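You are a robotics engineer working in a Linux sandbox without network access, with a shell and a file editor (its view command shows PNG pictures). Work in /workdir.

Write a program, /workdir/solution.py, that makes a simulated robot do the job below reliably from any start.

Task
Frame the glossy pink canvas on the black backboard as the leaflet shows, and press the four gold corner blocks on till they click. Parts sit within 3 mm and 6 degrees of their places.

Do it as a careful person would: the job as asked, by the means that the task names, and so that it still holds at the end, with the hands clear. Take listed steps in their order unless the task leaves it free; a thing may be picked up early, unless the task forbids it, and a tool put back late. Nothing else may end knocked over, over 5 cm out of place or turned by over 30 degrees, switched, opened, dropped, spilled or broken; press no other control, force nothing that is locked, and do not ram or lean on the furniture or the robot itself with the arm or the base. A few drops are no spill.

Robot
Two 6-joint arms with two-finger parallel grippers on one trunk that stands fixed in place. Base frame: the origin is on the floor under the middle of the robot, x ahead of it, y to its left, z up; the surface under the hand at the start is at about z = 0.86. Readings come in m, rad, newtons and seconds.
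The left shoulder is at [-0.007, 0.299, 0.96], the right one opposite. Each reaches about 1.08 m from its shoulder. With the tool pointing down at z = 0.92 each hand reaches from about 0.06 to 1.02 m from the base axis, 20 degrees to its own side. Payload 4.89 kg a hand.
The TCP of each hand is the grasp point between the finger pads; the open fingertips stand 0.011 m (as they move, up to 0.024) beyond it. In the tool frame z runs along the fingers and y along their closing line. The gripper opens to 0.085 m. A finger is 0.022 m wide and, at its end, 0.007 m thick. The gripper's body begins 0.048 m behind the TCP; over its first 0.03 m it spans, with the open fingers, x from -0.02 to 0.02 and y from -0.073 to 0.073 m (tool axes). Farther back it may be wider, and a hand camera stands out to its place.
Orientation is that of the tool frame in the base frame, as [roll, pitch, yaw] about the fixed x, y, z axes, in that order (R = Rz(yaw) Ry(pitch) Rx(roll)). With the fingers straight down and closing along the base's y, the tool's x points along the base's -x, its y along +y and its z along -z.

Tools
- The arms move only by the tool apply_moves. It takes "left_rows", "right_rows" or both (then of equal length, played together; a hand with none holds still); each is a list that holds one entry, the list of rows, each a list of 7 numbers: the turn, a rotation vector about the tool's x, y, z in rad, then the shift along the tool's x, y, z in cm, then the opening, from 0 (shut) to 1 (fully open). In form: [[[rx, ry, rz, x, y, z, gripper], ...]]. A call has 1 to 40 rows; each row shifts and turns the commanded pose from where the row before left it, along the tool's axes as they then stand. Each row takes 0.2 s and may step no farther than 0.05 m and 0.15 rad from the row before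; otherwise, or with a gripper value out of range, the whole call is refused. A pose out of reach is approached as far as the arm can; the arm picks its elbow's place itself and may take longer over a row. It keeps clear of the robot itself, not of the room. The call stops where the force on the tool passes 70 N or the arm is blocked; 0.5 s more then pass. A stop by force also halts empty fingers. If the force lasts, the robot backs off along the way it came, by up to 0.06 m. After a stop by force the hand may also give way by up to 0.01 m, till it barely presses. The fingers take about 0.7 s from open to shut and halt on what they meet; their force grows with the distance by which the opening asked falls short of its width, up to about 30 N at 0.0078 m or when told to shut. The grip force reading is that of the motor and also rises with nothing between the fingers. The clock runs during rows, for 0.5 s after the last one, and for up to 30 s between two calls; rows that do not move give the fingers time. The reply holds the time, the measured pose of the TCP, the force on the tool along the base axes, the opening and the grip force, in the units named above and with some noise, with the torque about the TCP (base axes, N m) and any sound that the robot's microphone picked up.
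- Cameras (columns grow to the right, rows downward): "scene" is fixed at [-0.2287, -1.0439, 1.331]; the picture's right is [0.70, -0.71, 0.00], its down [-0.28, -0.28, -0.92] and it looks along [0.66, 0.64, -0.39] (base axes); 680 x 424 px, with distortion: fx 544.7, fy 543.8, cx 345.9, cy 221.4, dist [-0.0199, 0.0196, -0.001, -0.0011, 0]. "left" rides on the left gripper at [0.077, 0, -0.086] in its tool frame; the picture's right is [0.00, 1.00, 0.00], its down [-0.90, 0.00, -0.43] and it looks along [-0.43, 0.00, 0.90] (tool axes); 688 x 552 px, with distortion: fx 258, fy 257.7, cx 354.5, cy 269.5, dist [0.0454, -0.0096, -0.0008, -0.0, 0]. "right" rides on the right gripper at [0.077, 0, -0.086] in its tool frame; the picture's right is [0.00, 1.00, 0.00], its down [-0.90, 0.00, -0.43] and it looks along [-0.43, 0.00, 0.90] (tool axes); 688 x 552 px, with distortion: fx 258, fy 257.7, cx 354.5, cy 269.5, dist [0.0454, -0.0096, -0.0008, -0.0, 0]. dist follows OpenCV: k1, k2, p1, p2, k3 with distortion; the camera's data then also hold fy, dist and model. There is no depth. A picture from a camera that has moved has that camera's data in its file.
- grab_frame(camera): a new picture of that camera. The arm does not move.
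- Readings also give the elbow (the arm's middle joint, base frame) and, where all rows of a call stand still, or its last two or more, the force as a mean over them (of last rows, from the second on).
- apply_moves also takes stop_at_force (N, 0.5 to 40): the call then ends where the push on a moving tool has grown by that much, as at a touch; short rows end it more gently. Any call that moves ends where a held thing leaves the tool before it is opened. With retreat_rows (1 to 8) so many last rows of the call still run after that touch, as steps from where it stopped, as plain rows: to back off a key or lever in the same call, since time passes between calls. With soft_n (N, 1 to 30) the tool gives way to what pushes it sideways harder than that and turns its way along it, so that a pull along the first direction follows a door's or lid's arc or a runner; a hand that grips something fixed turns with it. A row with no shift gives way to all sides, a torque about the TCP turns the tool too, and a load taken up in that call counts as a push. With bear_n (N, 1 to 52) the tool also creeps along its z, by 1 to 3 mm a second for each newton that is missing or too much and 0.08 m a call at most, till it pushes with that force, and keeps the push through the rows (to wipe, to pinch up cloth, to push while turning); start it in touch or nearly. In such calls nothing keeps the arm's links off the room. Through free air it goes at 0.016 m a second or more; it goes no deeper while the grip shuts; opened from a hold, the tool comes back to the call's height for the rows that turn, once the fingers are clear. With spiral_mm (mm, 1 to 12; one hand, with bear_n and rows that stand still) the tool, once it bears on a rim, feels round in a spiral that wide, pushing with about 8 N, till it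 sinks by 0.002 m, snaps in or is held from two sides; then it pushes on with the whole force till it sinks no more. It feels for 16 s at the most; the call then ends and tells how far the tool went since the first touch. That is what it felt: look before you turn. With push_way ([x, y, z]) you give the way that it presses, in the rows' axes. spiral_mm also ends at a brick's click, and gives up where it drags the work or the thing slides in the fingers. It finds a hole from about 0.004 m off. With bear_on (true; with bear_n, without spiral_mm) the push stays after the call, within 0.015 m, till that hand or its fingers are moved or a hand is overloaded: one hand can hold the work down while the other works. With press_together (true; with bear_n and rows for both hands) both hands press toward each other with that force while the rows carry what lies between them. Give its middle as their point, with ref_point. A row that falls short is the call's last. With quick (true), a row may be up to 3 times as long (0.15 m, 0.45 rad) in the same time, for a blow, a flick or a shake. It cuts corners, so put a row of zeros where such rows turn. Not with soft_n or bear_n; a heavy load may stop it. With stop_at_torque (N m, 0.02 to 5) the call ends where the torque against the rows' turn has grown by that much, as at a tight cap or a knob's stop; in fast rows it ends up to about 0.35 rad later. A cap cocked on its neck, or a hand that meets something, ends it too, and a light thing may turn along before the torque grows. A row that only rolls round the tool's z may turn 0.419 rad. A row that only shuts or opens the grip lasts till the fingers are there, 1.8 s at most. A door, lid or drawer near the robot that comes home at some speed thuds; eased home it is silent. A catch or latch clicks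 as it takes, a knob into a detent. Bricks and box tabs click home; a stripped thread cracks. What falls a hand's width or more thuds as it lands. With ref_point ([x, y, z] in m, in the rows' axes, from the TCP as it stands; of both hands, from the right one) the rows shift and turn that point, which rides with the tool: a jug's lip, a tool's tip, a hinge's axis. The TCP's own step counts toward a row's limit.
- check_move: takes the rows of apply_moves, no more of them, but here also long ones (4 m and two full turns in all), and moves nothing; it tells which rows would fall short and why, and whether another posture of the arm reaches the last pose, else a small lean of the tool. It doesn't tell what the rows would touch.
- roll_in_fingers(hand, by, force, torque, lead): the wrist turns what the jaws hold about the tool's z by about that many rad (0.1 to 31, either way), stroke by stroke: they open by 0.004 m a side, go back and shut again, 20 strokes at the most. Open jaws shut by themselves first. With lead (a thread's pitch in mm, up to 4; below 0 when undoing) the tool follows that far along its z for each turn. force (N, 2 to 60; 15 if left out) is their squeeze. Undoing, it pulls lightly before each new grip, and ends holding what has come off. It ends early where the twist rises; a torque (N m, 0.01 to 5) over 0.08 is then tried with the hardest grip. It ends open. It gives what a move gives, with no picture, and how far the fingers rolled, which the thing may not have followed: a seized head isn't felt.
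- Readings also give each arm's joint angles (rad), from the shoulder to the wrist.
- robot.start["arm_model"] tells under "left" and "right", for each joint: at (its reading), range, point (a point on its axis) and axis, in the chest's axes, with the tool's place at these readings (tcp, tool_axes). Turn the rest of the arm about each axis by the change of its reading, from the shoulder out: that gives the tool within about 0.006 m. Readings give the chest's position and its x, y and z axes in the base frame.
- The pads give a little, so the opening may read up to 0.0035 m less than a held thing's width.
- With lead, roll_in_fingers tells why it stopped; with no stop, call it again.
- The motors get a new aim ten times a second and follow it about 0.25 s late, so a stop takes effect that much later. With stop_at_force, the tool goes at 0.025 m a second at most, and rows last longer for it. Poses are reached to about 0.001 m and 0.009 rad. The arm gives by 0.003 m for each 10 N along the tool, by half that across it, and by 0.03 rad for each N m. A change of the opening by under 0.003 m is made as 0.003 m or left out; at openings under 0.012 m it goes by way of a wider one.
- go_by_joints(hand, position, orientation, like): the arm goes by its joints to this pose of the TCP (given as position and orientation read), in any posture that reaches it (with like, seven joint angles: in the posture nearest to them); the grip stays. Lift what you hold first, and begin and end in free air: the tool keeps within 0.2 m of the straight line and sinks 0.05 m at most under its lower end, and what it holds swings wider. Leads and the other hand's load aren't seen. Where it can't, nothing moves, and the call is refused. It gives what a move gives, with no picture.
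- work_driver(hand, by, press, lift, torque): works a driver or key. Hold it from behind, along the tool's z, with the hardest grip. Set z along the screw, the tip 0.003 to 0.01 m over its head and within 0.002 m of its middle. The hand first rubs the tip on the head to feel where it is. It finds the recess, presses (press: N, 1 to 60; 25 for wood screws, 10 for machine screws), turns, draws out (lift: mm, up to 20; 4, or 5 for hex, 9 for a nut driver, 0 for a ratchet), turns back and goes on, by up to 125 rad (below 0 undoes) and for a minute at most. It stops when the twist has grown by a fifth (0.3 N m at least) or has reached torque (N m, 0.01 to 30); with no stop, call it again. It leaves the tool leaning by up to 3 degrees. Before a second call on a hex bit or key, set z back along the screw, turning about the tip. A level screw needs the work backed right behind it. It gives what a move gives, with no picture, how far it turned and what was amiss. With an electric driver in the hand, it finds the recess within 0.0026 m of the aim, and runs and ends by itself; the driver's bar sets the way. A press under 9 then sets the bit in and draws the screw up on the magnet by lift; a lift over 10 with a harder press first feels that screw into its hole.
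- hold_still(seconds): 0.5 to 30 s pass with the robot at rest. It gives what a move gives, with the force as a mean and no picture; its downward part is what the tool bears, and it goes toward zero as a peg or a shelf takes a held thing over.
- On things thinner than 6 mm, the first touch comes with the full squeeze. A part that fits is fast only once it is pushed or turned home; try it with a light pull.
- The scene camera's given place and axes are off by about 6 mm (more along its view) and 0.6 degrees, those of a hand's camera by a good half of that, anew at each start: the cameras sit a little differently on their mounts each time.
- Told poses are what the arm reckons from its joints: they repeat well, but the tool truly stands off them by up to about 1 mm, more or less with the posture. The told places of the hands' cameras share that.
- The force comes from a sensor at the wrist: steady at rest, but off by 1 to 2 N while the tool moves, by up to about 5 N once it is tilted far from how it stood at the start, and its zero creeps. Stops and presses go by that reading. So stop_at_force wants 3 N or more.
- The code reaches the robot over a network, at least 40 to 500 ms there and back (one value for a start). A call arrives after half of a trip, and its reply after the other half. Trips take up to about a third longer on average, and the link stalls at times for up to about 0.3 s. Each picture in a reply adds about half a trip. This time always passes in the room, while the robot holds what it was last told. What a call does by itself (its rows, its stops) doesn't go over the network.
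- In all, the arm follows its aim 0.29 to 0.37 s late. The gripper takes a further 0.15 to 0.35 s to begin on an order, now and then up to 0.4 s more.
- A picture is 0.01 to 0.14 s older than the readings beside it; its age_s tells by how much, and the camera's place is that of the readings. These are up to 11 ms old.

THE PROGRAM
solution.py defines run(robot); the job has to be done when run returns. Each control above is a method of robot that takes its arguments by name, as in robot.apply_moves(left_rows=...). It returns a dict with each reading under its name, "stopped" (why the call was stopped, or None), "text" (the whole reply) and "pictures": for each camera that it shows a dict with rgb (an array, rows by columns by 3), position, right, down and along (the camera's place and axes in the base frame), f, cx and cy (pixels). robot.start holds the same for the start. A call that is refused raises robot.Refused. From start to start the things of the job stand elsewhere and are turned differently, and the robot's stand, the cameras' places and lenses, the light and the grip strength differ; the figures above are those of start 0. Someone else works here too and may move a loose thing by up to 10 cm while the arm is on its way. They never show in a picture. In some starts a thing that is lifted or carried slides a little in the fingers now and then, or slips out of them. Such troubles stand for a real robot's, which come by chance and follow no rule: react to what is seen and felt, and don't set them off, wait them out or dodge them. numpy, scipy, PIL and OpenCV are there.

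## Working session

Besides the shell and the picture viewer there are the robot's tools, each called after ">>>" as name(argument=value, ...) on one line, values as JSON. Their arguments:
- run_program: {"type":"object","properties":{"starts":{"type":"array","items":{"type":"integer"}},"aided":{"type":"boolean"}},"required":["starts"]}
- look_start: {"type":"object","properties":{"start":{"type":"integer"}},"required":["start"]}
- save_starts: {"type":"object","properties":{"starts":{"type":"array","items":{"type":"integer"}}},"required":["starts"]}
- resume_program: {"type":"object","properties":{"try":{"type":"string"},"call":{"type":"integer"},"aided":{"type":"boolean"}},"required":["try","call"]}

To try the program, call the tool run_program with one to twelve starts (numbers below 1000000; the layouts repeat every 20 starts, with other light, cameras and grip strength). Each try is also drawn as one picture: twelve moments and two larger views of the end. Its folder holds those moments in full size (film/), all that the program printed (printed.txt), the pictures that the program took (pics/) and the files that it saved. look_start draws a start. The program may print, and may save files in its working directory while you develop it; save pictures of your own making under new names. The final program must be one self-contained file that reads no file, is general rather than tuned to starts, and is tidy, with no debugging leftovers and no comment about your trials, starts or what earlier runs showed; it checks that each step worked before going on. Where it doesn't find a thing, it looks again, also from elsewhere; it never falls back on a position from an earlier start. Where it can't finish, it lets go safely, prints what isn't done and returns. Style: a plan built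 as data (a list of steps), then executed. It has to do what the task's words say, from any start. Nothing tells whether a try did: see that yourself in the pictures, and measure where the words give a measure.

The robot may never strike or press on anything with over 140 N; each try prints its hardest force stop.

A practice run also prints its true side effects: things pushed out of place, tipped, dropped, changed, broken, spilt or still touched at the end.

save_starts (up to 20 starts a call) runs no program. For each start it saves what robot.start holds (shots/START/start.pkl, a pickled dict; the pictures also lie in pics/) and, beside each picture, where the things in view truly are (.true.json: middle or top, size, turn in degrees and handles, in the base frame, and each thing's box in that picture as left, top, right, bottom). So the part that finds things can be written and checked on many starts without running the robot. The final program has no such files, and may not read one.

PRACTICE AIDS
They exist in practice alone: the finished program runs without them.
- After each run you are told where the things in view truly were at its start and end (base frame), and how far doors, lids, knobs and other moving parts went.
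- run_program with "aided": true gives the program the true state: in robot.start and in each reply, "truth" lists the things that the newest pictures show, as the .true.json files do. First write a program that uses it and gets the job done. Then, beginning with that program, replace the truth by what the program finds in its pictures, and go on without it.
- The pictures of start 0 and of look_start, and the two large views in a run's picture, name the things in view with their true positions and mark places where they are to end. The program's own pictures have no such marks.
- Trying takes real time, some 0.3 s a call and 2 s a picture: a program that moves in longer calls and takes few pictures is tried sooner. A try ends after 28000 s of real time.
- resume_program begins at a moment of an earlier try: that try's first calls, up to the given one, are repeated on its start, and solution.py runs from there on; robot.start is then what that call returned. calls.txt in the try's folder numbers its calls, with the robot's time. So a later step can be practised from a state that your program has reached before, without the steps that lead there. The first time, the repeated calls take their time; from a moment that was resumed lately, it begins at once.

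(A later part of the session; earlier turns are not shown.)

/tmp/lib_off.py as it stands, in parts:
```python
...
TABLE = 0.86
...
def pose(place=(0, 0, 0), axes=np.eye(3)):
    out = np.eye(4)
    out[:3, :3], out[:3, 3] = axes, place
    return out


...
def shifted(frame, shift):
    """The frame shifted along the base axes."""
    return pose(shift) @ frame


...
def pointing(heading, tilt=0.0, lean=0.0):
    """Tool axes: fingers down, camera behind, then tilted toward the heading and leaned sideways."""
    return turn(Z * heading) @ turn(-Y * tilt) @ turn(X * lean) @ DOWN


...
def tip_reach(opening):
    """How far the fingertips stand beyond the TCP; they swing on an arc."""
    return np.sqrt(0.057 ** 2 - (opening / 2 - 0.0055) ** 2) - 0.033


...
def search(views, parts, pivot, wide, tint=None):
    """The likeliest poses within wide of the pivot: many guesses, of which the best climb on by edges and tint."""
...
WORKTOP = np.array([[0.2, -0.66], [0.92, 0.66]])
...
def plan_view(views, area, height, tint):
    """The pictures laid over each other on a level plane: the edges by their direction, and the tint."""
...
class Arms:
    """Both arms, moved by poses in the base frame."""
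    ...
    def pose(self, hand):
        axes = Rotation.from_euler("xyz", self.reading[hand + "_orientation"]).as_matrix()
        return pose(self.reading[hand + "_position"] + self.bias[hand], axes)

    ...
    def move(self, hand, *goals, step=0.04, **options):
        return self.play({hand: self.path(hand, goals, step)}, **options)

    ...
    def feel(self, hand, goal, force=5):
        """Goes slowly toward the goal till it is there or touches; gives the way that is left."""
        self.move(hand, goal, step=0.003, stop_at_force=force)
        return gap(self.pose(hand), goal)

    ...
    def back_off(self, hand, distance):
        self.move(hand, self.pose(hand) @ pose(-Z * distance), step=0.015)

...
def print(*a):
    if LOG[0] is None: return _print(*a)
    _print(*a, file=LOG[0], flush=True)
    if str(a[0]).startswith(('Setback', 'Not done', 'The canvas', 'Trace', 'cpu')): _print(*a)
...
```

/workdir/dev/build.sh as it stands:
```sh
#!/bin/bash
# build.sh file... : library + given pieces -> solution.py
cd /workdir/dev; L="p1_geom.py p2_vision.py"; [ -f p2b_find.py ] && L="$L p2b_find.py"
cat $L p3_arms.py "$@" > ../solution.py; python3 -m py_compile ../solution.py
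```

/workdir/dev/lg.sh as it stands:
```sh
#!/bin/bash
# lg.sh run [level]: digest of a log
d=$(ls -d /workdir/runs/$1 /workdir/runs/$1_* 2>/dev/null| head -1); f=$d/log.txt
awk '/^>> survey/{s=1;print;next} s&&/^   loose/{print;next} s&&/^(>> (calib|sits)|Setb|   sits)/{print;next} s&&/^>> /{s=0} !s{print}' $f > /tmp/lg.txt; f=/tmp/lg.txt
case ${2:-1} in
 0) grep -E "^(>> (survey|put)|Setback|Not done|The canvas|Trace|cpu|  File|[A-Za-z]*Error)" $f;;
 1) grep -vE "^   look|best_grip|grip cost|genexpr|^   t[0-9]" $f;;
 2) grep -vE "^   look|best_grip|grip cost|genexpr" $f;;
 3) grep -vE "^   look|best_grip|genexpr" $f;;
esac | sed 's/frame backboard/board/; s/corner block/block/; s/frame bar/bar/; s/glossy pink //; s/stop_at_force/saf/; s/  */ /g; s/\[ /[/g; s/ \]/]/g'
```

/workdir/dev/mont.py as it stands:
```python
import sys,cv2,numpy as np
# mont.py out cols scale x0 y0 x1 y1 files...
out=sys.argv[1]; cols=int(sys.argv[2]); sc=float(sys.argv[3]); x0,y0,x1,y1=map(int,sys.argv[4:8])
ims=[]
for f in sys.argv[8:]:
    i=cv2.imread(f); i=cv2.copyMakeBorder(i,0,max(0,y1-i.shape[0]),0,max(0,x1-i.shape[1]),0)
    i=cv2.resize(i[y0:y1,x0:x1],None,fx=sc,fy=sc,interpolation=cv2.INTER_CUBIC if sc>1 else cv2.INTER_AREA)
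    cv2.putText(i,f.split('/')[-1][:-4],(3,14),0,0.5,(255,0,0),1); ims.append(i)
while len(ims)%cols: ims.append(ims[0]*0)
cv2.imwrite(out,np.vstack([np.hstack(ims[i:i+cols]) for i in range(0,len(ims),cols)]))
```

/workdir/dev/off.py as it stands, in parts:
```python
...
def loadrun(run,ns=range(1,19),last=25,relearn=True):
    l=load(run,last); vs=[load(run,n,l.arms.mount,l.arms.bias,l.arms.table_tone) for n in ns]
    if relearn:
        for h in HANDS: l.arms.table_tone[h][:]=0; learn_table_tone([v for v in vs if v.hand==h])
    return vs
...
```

```bash
cd /workdir/dev; ./lg.sh 018_start33 2 | grep -n "" | awk -F: '$1>150' | grep -B14 -A60 -m1 "Setback" | grep -v "loose block\|loose holder\|loose paint" | cut -c1-200
```

```text
151: sits True
152:>> set_part [0. -91. 8.5] rpy[0. 0. 0.] t286 call 157
153:>> pick [539.8 -330.7 860.2] rpy[-0.1 0.1 94.7] [0. -91. 8.5] rpy[0. 0. 0.] t286 call 157
154: t295 c159 r [507.3 -338.1 1002.3] e[0.9 0. -0.2] F[-0.9, 0.4, -0.7] op 29.2
155: L located bar [59] 0.87 n176 [539.7 -330.4 860.1] rpy[-0.1 0.1 94.6] moved 0.3 0.1 err [-0.3 0.6 0.1] T -85.0 0
156: t298 c163 r [520.8 -336.5 954.3] e[-0.3 0.2 -0.4] F[-1.0, 0.8, 0.8] op 29.2
157: L located bar [59, 60] 0.85 n345 [539.8 -330.5 860.] rpy[0. 0.3 94.5] moved 0.2 0.2 err [-0.2 0.6 0.] T -85.0 0
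158: t300 c165 r [524.4 -336.9 946.2] e[0.2 -0.5 0.8] F[-1.0, 0.1, -0.1] op 29.2
159: t303 c166 r [533.3 -336.7 916.7] e[0.2 -0.9 -0.1] F[-1.4, 0.2, 1.0] op 29.2 saf
160: t304 c167 r [533.1 -336.7 917.4] e[-0.2 0. 0.7] F[-2.3, 0.2, 2.6] op 20.4
161: t306 c168 r [533.7 -335. 927.5] e[0.6 0.8 -1.3] F[-1.2, -0.3, -1.9] op 18.4
162: t308 c169 r [524.9 -336.1 956.1] e[0.1 -0.3 -0.] F[-0.8, 0.1, -1.5] op 18.4
163: L regard bar [61] 0.87 n74 [542.7 -328.6 899.3] rpy[-17.2 -0.3 94.5] moved 1.7 0.1 err [0.9 0.7 0.3] T -85.0 15
164:>> insert right [0. -91. 8.5] rpy[0. 0. 0.] t308 call 170
165:Setback while trying to set the right bar: stopped in row 5 (right hand): the held thing left the tool; the commanded pose is now the measured one.
166:>> free_hands t313 call 176
167: t314 c177 r [509.4 -337. 1089.8] e[0.4 -0.1 0.5] F[-1.0, 0.0, -1.2] op 0.0
168: t319 c179 r [359.6 -419.8 1180.] e[-0.4 0.2 -0.] F[-0.1, 0.3, -0.9] op 0.0
169:>> survey t319 call 179
170:>> sits [0. -91. 8.5] rpy[0. 0. 0.] t378 call 218
171: sits False
172: loose bar [525.2 -330.8 869.1] rpy[90. -0.1 91.7] err [-0.8 -0.1 0.1] T -88.0 90
179:>> lay_canvas t378 call 218
180:>> set_part [0. 91. 8.5] rpy[0. 0. 0.] t378 call 218
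181:>> set_part [91. 0. 8.5] rpy[0. 0. 90.] t378 call 218
182:>> set_part [-91. 0. 8.5] rpy[0. 0. -90.] t378 call 218
183:>> set_part [0. -91. 8.5] rpy[0. 0. 0.] t378 call 218
184:>> pick [525.2 -330.8 869.1] rpy[90. -0.1 91.7] [0. -91. 8.5] rpy[0. 0. 0.] t378 call 218
185: t420 c223 r [517.3 -381.1 973.3] e[0.4 0.1 -0.1] F[-1.1, 0.0, -0.6] op 52.8
186: L located bar [83] 0.89 n176 [525.3 -330.5 868.2] rpy[90. -0.1 91.6] moved 0.9 0.1 err [-0.7 0.1 -0.8] T -88.0 90
187: t424 c227 r [531.2 -380.2 925.1] e[-0.4 0.2 -0.5] F[-1.5, 0.5, 0.1] op 52.8
188: L located bar [83, 84] 0.89 n326 [525.3 -330.6 868.3] rpy[90. 0. 91.6] moved 0.8 0.1 err [-0.7 0.1 -0.7] T -88.0 90
189: t426 c229 r [534.4 -380.8 916.5] e[-0.2 -0.4 0.4] F[-0.7, 0.7, -0.5] op 52.8
190: t429 c230 r [543.2 -380. 888.9] e[-0.2 0.1 1.5] F[-1.3, 0.2, 0.3] op 53.2 saf stopped in row 11
191: t430 c231 r [543.4 -380.5 889.9] e[0.5 -0.5 0.] F[-1.2, 0.4, -0.4] op 53.2
192: t432 c232 r [542.3 -380.5 897.8] e[-1.1 0. 7.9] F[-8.1, 1.0, 19.2] op 16.8
193: t434 c233 r [542.8 -380.7 897.3] e[0.5 -0.2 -0.5] F[-1.4, 0.7, -0.6] op 56.0
194:Setback while trying to set the right bar: the fingers did not close on the bar.
195:>> free_hands t434 call 233
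196: t436 c234 r [528.2 -380.7 937.6] e[0.6 0.5 -7.3] F[-0.9, -0.1, -1.9] op 56.0
197: t443 c241 r [360.7 -419.5 1180.2] e[0.7 0.5 0.2] F[-0.4, 0.1, -1.7] op 56.0
198:>> survey t443 call 241
199: loose bar [583.9 -326.9 869.2] rpy[-89.9 0.1 95.4] err [0. -0.1 0.2] T -85.0 90
206:>> lay_canvas t475 call 269
207:>> set_part [0. 91. 8.5] rpy[0. 0. 0.] t475 call 269
208:>> set_part [91. 0. 8.5] rpy[0. 0. 90.] t475 call 269
209:>> set_part [-91. 0. 8.5] rpy[0. 0. -90.] t475 call 269
210:>> set_part [0. -91. 8.5] rpy[0. 0. 0.] t475 call 269
211:>> pick [583.9 -326.9 869.2] rpy[-89.9 0.1 95.4] [0. -91. 8.5] rpy[0. 0. 0.] t475 call 269
212: t510 c271 r [536.7 -239.2 969.1] e[0.8 -1.3 0.7] F[-1.6, 0.5, 0.0] op 53.2
213: L located bar [103] 0.78 n164 [584.3 -327.6 868.1] rpy[-89.9 0.1 95.3] moved 1.3 0.1 err [0.4 -0.7 -0.9] T -85.0 90
214: t513 c274 r [545.9 -256.9 923.7] e[0.4 0.2 0.8] F[-1.2, 0.4, -0.2] op 53.2
215: L located bar [103, 104] 0.82 n311 [584.6 -327.7 868.1] rpy[-90.1 0.2 95.3] moved 1.2 0.2 err [0.7 -0.9 -1.] T -85.0 90
216: t515 c276 r [546.8 -261.4 913.6] e[-0.8 -0.4 -0.2] F[-2.4, 1.8, 1.3] op 53.2
217: t516 c277 r [547.3 -261.4 913.5] e[-5.8 10.7 27.] F[-1.8, 1.3, 0.5] op 53.2 saf stopped in row 3 
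218:Setback while trying to set the right bar: something is in the way at the bar.
219:>> free_hands t516 call 277
220: t518 c278 r [538.1 -243. 958.4] e[0.3 -0.1 -0.6] F[-2.1, 0.5, -1.3] op 53.2
221: t523 c280 r [360.5 -419.4 1181.3] e[0.5 0.6 1.3] F[0.3, 0.3, -1.5] op 53.2
222:>> survey t523 call 280
223: loose bar [583.9 -326.8 869.2] rpy[-90. -0.1 95.3] err [0. 0.1 0.2] T -85.0 90
```

```bash
cd /workdir/dev; ./lg.sh 018_start33 2 | awk 'NR>223' | grep -E "pick|saf|Setb|loose bar" | cut -c1-170; cd ../runs/018_start33; set -- $(ls pics | grep png | grep -v "^000" | sort -n | sed -n '83p;104p'); echo $@; python3 ../../dev/mont.py /tmp/m.png 2 1 0 0 688 552 pics/$1 pics/$2
```

```text
>> pick [583.9 -326.8 869.2] rpy[-90. -0.1 95.3] [0. -91. 8.5] rpy[0. 0. 0.] t556 call 308
 t598 c316 r [547.2 -261. 913.] e[-5.1 10.3 26.3] F[-2.7, 0.6, 1.6] op 53.2 saf stopped in row 3 
Setback while trying to set the right bar: something is in the way at the bar.
 loose bar [584. -327.1 869.2] rpy[-89.7 -0.1 95.3] err [0.1 -0.3 0.3] T -85.0 90
>> pick [584. -327.1 869.2] rpy[-89.7 -0.1 95.3] [0. -91. 8.5] rpy[0. 0. 0.] t638 call 347
 t682 c357 r [541.8 -263.7 907.4] e[-7.9 8.3 21.5] F[-2.2, 2.3, 0.6] op 53.2 saf stopped in row 5 
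Setback while trying to set the right bar: something is in the way at the bar.
 loose bar [583.9 -326.7 869.2] rpy[-89.9 0.1 95.4] err [0. 0.2 0.2] T -85.0 90
>> pick [583.9 -326.7 869.2] rpy[-89.9 0.1 95.4] [0. -91. 8.5] rpy[0. 0. 0.] t726 call 389
 t767 c397 r [546.8 -260.1 912.7] e[-5.5 11.1 26.2] F[-2.7, 2.0, 0.6] op 53.2 saf stopped in row 3 
Setback while trying to set the right bar: something is in the way at the bar.
 loose bar [583.9 -327.1 869.] rpy[-90. -0. 95.3] err [-0. -0.2 0.] T -85.0 90
>> pick [583.9 -327.1 869.] rpy[-90. -0. 95.3] [0. -91. 8.5] rpy[0. 0. 0.] t810 call 428
 t851 c436 r [547.3 -260.8 913.3] e[-5.5 11. 26.8] F[-1.6, 0.4, -0.2] op 53.2 saf stopped in row 3 
Setback while trying to set the right bar: something is in the way at the bar.
 loose bar [583.9 -327.2 869.2] rpy[-89.8 -0.1 95.3] err [-0. -0.3 0.3] T -85.0 90
>> pick [583.9 -327.2 869.2] rpy[-89.8 -0.1 95.3] [0. -91. 8.5] rpy[0. 0. 0.] t893 call 467
 t938 c477 r [544. -267.1 898.3] e[-5.1 4.8 12.1] F[-3.7, 1.2, -1.3] op 53.2 saf stopped in row 8 
Setback while trying to set the right bar: something is in the way at the bar.
260_right.png 314_right.png
```

View /tmp/m.png

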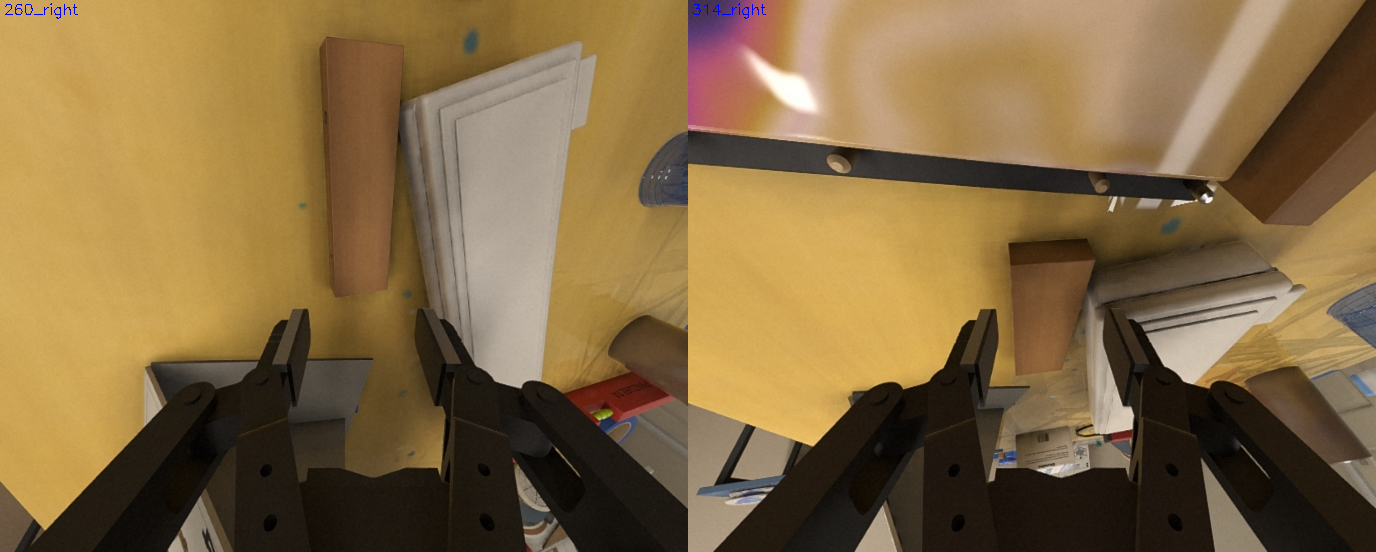

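```bash
cd /workdir/dev; grep "grip cost" ../runs/018_start33/log.txt | tail -32 | awk 'NR%3==1' | cut -c1-150; cat > e12.py <<'E'


def run(robot):
    arms = Arms(robot); h = 'right'
    def show(tag):
        r = robot.grab_frame(camera=h); t = [t for t in r['truth'] if 'bar' in t['name'] and t['tilt'] > 30]; q = arms.reading
        print(tag, [(x['centre'], x['yaw'], x['tilt']) for x in t], q[h + '_position'], q[h + '_wrist_force'], q['stopped'])
    arms.grip[h] = 0.0
    over = lambda z: pose((0.584, -0.327, 0.878 + z + tip_reach(0)), pointing(0))
    arms.move(h, over(0.2), over(0.02)); show('over')
    arms.feel(h, over(-0.004), 4); show('touch')
    for force in (3, 6, 10):
        arms.move(h, shifted(arms.pose(h), -X * 0.025), step=0.004, bear_n=force); show('tow %d' % force)
    arms.back_off(h, 0.06); show('end')
E
./build.sh e12.py
```

```text
   grip cost 22.4 right [ 533.1 -336.1  916.5] rpy[162.7   0.1  94.7] [-0.005   0.      0.0335] 0.011 0.6s
   grip cost 22.4 right [ 533.  -335.9  916.5] rpy[162.8   0.1  94.6] [-0.005   0.      0.0335] 0.011 0.4s
   grip cost 81.3 right [ 543.4 -380.3  887.4] rpy[162.9  -0.1  91.7] [-0.05  -0.002  0.023] 0.007 0.5s
   grip cost 51.7 right [ 552.5 -271.4  886.4] rpy[171.5  23.   95.4] [0.05  0.002 0.023] 0.007 0.6s
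   grip cost 45.4 right [ 552.5 -271.3  886.6] rpy[-171.4  -22.8  -84.7] [0.05  0.002 0.023] 0.007 0.5s
   grip cost 45.4 right [ 552.5 -271.4  886.7] rpy[-171.2  -22.8  -84.8] [0.05  0.002 0.023] 0.007 0.4s
   grip cost 90.5 right [ 549.5 -272.2  886.1] rpy[163.1  22.8  95.4] [0.05  0.002 0.023] 0.007 0.4s
   grip cost 59.5 right [ 552.4 -271.2  886.4] rpy[-171.5  -23.   -84.6] [0.05  0.002 0.023] 0.007 0.6s
   grip cost 60.9 right [ 552.4 -271.6  886.4] rpy[171.4  22.9  95.3] [0.05  0.002 0.023] 0.007 0.6s
   grip cost 61.7 right [ 552.8 -271.7  886.4] rpy[171.3  23.   95.3] [0.05  0.002 0.023] 0.007 0.4s
   grip cost 98.2 right [ 549.4 -272.3  886.2] rpy[-163.1  -22.8  -84.6] [0.05  0.002 0.023] 0.007 0.4s
```

>>> resume_program(try="018_start33", call=269, aided=true)

```text
start 33: the program ran to its end; ended at 490 s after 12 calls; force stops 0; side effects: none; picture: runs/021_start33/film.png
truly, at the start (base frame, m): frame backboard middle [0.521, -0.111, 0.876], turned 179.0 degrees; glossy pink canvas middle [0.349, 0.121, 0.899], turned -82.0 degrees; frame bar middle [0.405, -0.245, 0.883], turned 0.0 degrees; frame bar middle [0.54, -0.331, 0.883], turned -85.0 degrees; frame bar middle [0.415, -0.363, 0.883], turned 55.0 degrees; frame bar middle [0.302, -0.111, 0.883], turned 85.0 degrees; corner block middle [0.423, 0.238, 0.873], turned -97.0 degrees; corner block middle [0.491, 0.178, 0.881], turned -12.0 degrees; corner block middle [0.584, 0.099, 0.873], turned 92.0 degrees; corner block middle [0.349, -0.096, 0.873], turned -174.0 degrees; stir stick middle [0.598, 0.227, 0.937], turned -35.0 degrees; stir stick middle [0.643, 0.247, 0.937], turned 82.0 degrees; dust pick middle [0.602, 0.119, 0.865], turned 99.0 degrees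; corner block holder middle [0.488, 0.114, 0.87], turned -91.0 degrees; stir stick middle [0.604, 0.276, 0.937], turned -157.0 degrees; stick pot middle [0.615, 0.25, 0.895], turned 90.0 degrees
truly, at the end (base frame, m): frame backboard middle [0.521, -0.111, 0.876], turned 179.0 degrees; glossy pink canvas middle [0.522, -0.111, 0.892], turned -91.0 degrees; frame bar middle [0.523, -0.02, 0.892], turned -1.0 degrees; frame bar middle [0.536, -0.33, 0.869], turned -87.0 degrees; frame bar middle [0.612, -0.112, 0.892], turned 89.0 degrees; frame bar middle [0.43, -0.11, 0.892], turned 89.0 degrees; corner block middle [0.423, 0.238, 0.873], turned -97.0 degrees; corner block middle [0.491, 0.178, 0.881], turned -12.0 degrees; corner block middle [0.584, 0.099, 0.873], turned 92.0 degrees; corner block middle [0.349, -0.096, 0.873], turned -174.0 degrees; flat brush middle [0.656, -0.434, 0.871], turned 107.0 degrees; brush case lid middle [0.69, -0.447, 0.898], turned to -0.0 degrees (shut 0.0, open 105.0); brush case middle [0.695, -0.446, 0.874], turned 107.0 degrees; alcohol spray bottle trigger middle [0.62, 0.391, 1.04], turned to -0.0 degrees (shut 0.0, open 20.0); alcohol spray bottle middle [0.61, 0.42, 0.972], turned 110.0 degrees; framing leaflet middle [0.428, -0.683, 0.993], turned -104.0 degrees
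truly, parts that move: alcohol spray bottle trigger turns from 0 (shut) to 20 (open) degrees: -0 at the start, -0 to -0 on the way, -0 at the end; brush case lid turns from 0 (shut) to 105 (open) degrees: -0 at the start, -0 to -0 on the way, -0 at the end
over [([0.561, -0.329, 0.869], -85.0, 90)] [0.5846, -0.3281, 0.9256] [-1.6, -0.3, 6.4] None
touch [([0.561, -0.329, 0.869], -85.0, 90)] [0.5847, -0.3281, 0.9257] [-0.8, -0.1, 1.7] stopped in row 2 (right hand): the force on the tool changed by as much as was asked; the commanded pose now lies on the row's line, as far along as the tool got
tow 3 [([0.561, -0.329, 0.869], -85.0, 90)] [0.56, -0.3277, 0.9172] [0.3, -0.1, -0.3] None
tow 6 [([0.56, -0.329, 0.869], -85.0, 90)] [0.5352, -0.3281, 0.9018] [2.0, -0.7, 3.5] None
tow 10 [([0.536, -0.33, 0.869], -87.0, 89)] [0.5115, -0.328, 0.9019] [3.9, 0.3, 9.4] None
end [([0.536, -0.33, 0.869], -87.0, 90)] [0.5094, -0.3282, 0.9568] [-0.4, -0.2, -1.8] None
```

```bash
cd /workdir/dev; python3 - <<'E'
import glob,re
rows=[]
for d in sorted(glob.glob('/workdir/runs/01[5678]_*')):
    L=open(d+'/log.txt').read().split('\n'); cur=None
    for l in L:
        if l.startswith('>> pick'):
            if cur: rows.append(cur)
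            cur=dict(d=d[14:],rpy=re.search(r'rpy\[([^]]*)\]',l)[1].split(),z=float(re.search(r'\[([^]]*)\]',l)[1].split()[2]),res='ok',open=True,kind='?')
        elif cur and cur['open']:
            if 'grip cost' in l: cur['cost']=float(l.split()[2]); cur['tool']=re.search(r'rpy\[([^]]*)\]',l)[1].split()
            if l.startswith('  L located'): cur['kind']=l.split()[3]
            if l.startswith('Setback'): cur['res']=l.split(': ',1)[1][:26]; cur['open']=False
            if l.startswith(('>> insert','>> hand_over')): cur['open']=False
    if cur: rows.append(cur)
import collections
for kind in ('bar','block'):
    R=[r for r in rows if r['kind']==kind and 'cost' in r]
    for lying in (0,1):
        S=[r for r in R if (max(abs(abs(float(r['rpy'][0]))-90)<45,abs(float(r['rpy'][1]))>45))==lying]
        print(kind,'lying' if lying else 'upright',len(S),'ok costs',sorted(round(r['cost']) for r in S if r['res']=='ok')[-28:])
        for r in S:
            if r['res']!='ok' and 'stopped' not in r['res'] and 'TEST' not in r['res'] and '018_start33' not in r['d']: print('    ',r['d'],r['z'],r['cost'],r['tool'],r['res'])
E
```

```text
bar upright 110 ok costs [4, 4, 4, 5, 5, 5, 6, 6, 7, 7, 8, 8, 12, 12, 13, 13, 20, 20, 22, 23, 26, 29, 31, 38, 40, 40, 41, 44]
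     015_start14 874.4 25.1 ['-179.2', '19.4', '92.8'] the left hand does not rea
     015_start14 860.1 1.9 ['-176.7', '7.9', '-173.7'] the fingers did not close 
     015_start14 860.1 5.1 ['178.7', '12.', '89.7'] the left hand does not rea
     015_start15 860.2 1.8 ['-179.9', '0.1', '178.5'] the fingers did not close 
     015_start15 860.1 30.6 ['-175.5', '-22.1', '-85.1'] the fingers did not close 
     015_start15 860.1 11.3 ['-149.8', '1.5', '90.3'] something is in the way at
     015_start15 860.2 10.5 ['151.8', '-1.4', '-89.8'] something is in the way at
     015_start15 860.7 5.5 ['164.7', '-4.4', '-86.1'] the fingers did not close 
bar lying 20 ok costs [12, 12, 13, 13, 13, 14, 14, 16, 16, 50]
     017_start18 869.2 33.0 ['-171.3', '0.2', '-164.7'] something is in the way at
     017_start2 869.0 17.8 ['-171.3', '0.1', '175.5'] the bar does not sit in th
block upright 1 ok costs [49]
block lying 90 ok costs [14, 14, 14, 14, 14, 14, 14, 14, 14, 14, 15, 15, 15, 15, 15, 15, 15, 15, 17, 17, 17, 17, 17, 19, 23, 26, 28, 37]
     016_start12 871.0 88.9 ['161.8', '-17.8', '0.9'] something is in the way at
     016_start12 871.5 129.6 ['-164.1', '17.9', '-179.6'] something is in the way at
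     016_start12 871.9 115.7 ['162.3', '-18.1', '1.2'] something is in the way at
     017_start14 870.1 37.0 ['162.9', '-15.3', '-117.3'] something is in the way at
     017_start2 870.8 22.0 ['-163.2', '4.', '-118.2'] the fingers did not close 
     017_start2 869.9 25.7 ['-164.1', '7.1', '-179.2'] something is in the way at
     018_start27 870.8 23.8 ['-170.2', '16.7', '-128.8'] the fingers did not close 
```

```bash
cd /workdir/dev; grep -h "F calibrate" ../runs/01[578]_*/log.txt | awk '{printf "%s ", $8}'; echo; grep -E "F calibrate|Setback|F <genexpr> frame" ../runs/018_start29/log.txt | head -16 | cut -c1-170; ./lg.sh 018_start27 2 | grep -B12 -A1 "did not close" | cut -c1-200;  ./lg.sh 018_start31 2 | grep -B16 -A8 "does not sit" | cut -c1-200
```

```text
0.95 0.94 0.94 0.96 0.95 0.96 0.96 0.96 0.96 0.95 0.96 0.93 0.94 0.96 0.95 0.96 0.96 0.96 0.96 0.94 0.96 0.95 0.96 0.96 0.95 0.96 0.96 0.95 0.96 0.96 0.94 0.96 0.95 0.58 0.95 0.59 0.96 0.96 0.93 0.96 0.95 0.96 0.95 0.94 
  F <genexpr> frame backboard [8, 6, 11, 1, 10] 0.56 n1449 [442.  -46.3 865.5] rpy[-0.  -0.  -4.7] err [-8.  -6.3  5.5] T -95.0 0
  F <genexpr> frame backboard [18, 8, 13, 11, 6] 0.26 n1204 [500.  -51.1 862.6] rpy[ 0.1  0.2 -4.5] err [ 50.  -11.2   2.6] T -95.0 0
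  F <genexpr> frame backboard [8, 10, 6, 4, 11] 0.20 n1434 [ 435.6 -192.   860.1] rpy[ 0.3 -0.  -0.7] err [ -14.4 -152.1    0.1] T -95.0 0
  F calibrate frame backboard [19, 20, 21] 0.95 n921 [449.4 -39.8 859.5] rpy[ 0.   0.  -4.6] err [-0.6  0.2 -0.5] T -95.0 0
  F calibrate frame backboard [22, 23, 24] 0.58 n921 [444.3 -45.  861.1] rpy[ 0.1  0.  -4.8] err [-5.7 -5.1  1.1] T -95.0 0
Setback while trying to find the parts: the backboard is not where it was.
  F <genexpr> frame backboard [42, 32, 37, 30, 40] 0.77 n1051 [442.1 -46.7 865.5] rpy[ 0.1 -0.2 -4.6] err [-8.  -6.7  5.5] T -95.0 0
  F <genexpr> frame backboard [42, 32, 40, 37, 34] 0.28 n1304 [494.8 -49.7 862. ] rpy[ 0.3  0.2 -4.6] err [44.8 -9.8  2. ] T -95.0 0
  F <genexpr> frame backboard [32, 30, 35, 34, 25] 0.26 n1527 [397.4 -42.5 862.4] rpy[-0.  -0.2 -4.7] err [-52.7  -2.5   2.4] T -95.0 0
  F calibrate frame backboard [43, 44, 45] 0.95 n922 [449.7 -39.6 858.9] rpy[ 0.  -0.  -4.7] err [-0.3  0.4 -1.1] T -95.0 0
  F calibrate frame backboard [46, 47, 48] 0.59 n925 [444.3 -45.2 860. ] rpy[ 0.1  0.  -4.8] err [-5.7 -5.2 -0. ] T -95.0 0
Setback while trying to find the parts: the backboard is not where it was.
  F <genexpr> frame backboard [59, 56, 54, 49, 57] 0.63 n1554 [449.2 -39.9 858.4] rpy[ 0.2 -0.1 -4.6] err [-0.8  0.  -1.6] T -95.0 0
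  F <genexpr> frame backboard [66, 61, 56, 59, 54] 0.27 n1287 [499.6 -50.2 861.4] rpy[ 0.4  0.3 -4.6] err [ 49.6 -10.3   1.4] T -95.0 0
  F <genexpr> frame backboard [59, 56, 49, 54, 57] 0.30 n1430 [397.3 -35.4 859.2] rpy[ 0.3  0.2 -4.7] err [-52.7   4.5  -0.8] T -95.0 0
  F calibrate frame backboard [67, 68, 69] 0.96 n919 [449.6 -39.7 859.4] rpy[ 0.   0.  -4.7] err [-0.4  0.3 -0.6] T -95.0 0
 t672 c390 r [535.7 90.4 999.] e[-0.9 -0.3 -11.5] F[-0.6, -0.5, 1.0] op 0.0
>> set_part [-91. 91. 8.5] rpy[0. 0. 0.] t672 call 390
>> pick [607.8 454.7 870.8] rpy[2.1 83.7 -127.1] [-91. 91. 8.5] rpy[0. 0. 0.] t672 call 390
 t680 c394 r [360.2 -420.2 1179.2] e[0.2 -0.2 -0.8] F[-0.6, -0.7, 1.0] op 0.0
 t686 c396 l [553.9 417.4 979.8] e[-0.4 0.7 -0.2] F[0.5, 0.1, 0.5] op 36.3
 L located block [129] 0.84 n104 [608.9 455.2 870.1] rpy[10.6 83.7 -118.7] moved 1.5 0.9 err [-0. 0.3 0.2] T 51.0 84
 t689 c399 l [569.9 424. 931.9] e[0.4 0.1 0.2] F[-1.0, 0.2, 0.2] op 36.3
 L located block [129, 130] 0.84 n214 [608.9 455.4 869.8] rpy[8. 83.8 -121.2] moved 0.3 0.3 err [-0.1 0.4 -0.2] T 51.0 84
 t691 c401 l [572. 425.4 921.8] e[-0.5 0.2 -0.3] F[-0.6, 0.2, 0.4] op 36.3
 t694 c402 l [582.8 427.6 893.5] e[1. -1. -0.3] F[-1.1, -0.3, 0.7] op 36.3 saf
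 t696 c403 l [582.7 427.7 893.8] e[-0.1 0.1 0.3] F[-1.0, -0.1, 1.1] op 31.2
 t697 c404 l [582.7 427.7 893.8] e[0. 0. 0.] F[-1.0, -0.5, 0.4] op 41.1
Setback while trying to set the near left block: the fingers did not close on the block.
>> free_hands t697 call 404
 L sight_board board [109] 0.76 n247 [554.4 -65.9 859.6] rpy[-0.4 0.1 -1.1] moved 0.3 0.2 err [0.5 -0.8 -0.4] T -91.0 0
 t768 c364 r [465.3 27.4 957.1] e[0.3 -0.2 -0.5] F[0.5, 0.4, -1.5] op 30.0 saf
 L regard block [110] 0.83 n66 [465.6 26.9 888.1] rpy[0. -0.2 -91.] moved 0.4 0.1 err [0.6 -0. 0.6] T 89.0 1
 F sight_board board [110] 0.81 n259 [554.6 -66. 859.5] rpy[-0.4 0.2 -1.] err [0.6 -0.9 -0.5] T -91.0 0
>> sink right [-91. 91. 8.5] rpy[0. 0. 0.] 2 t768 call 365
 t772 c366 r [465.2 27.5 939.7] e[0.2 0.5 6.1] F[0.6, 0.7, 0.1] op 30.0 saf stopped in row 8 
 L regard block [111] 0.86 n59 [465.3 27. 870.7] rpy[-0. -0. -91.] moved 0.2 0.0 err [0.4 -1. 0.2] T 89.0 1
 F sight_board board [111] 0.82 n226 [554.6 -66.2 859.7] rpy[-0.3 0.1 -1.1] err [0.6 -1.1 -0.3] T -91.0 0
 sink True
 t775 c368 r [465.6 26.8 939.9] e[0.4 -0.7 0.2] F[0.2, -0.6, -1.1] op 40.8
 t777 c369 r [465.2 26.4 979.2] e[-0.3 -0.3 -0.7] F[0.1, 0.1, -1.5] op 40.8
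>> sits [-91. 91. 8.5] rpy[0. 0. 0.] t777 call 370
 L sits block [112] 0.85 n91 [466.5 27.2 869.4] rpy[-0.2 -0.2 -0.9] moved 1.7 0.4 err [1.4 -0.7 -1.1] T 89.0 0
 F sight_board board [112] 0.78 n297 [553.8 -65. 861.] rpy[0.4 0.2 -0.7] err [-0.1 -0.1 1.] T -91.0 0
 L sight_board board [112] 0.79 n297 [553.6 -64.6 861.5] rpy[0.7 0.3 -0.5] moved 0.7 0.4 err [-0.4 0.2 1.5] T -91.0 0
 sits False
Setback while trying to set the near left block: the block does not sit in its place.
>> free_hands t777 call 370
 t781 c371 r [465.1 26.4 1029.8] e[0. 0.2 0.6] F[0.6, -0.6, -1.2] op 40.8
 t786 c373 r [361. -420.6 1179.1] e[1. -0.6 -0.9] F[0.4, -0.2, -0.8] op 40.8
>> survey t786 call 373
>> sits [-91. 91. 8.5] rpy[0. 0. 0.] t855 call 412
 sits True
 loose holder [666. 190. 860.] rpy[0. 0. 89.2] err [0.1 0. 0.] T -91.0 0
 loose painting block [545.1 145.9 860.2] rpy[-0.1 -0.2 9.7] err [0. -0.1 0.2] T -80.0 0
```

```bash
cd /workdir/dev; cat > t9.py <<'E'
exec(open('/workdir/dev/off.py').read())
ims=[]
for run,ns in (('018_start33',range(85,103)),('018_start21',range(1,19)),('018_start29',range(1,19))):
    vs=loadrun(run,ns,90 if '33' in run else 70 if '29' in run else 25,relearn=False)
    bare=plan_view(vs,WORKTOP,TABLE,lambda tones:(abs(tones)<(0.35,0.1,0.25)).all(-1))[...,2]
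    b2=plan_view(vs,WORKTOP,TABLE,lambda tones:(abs(tones)<(0.7,0.12,0.3)).all(-1))[...,2]
    ims.append(np.hstack([np.uint8(b[::-1,::-1][60:]*255) for b in (bare,b2)]))
cv2.imwrite('/tmp/m.png',np.vstack(ims))
E
python3 t9.py
```

```text
(no output)
```

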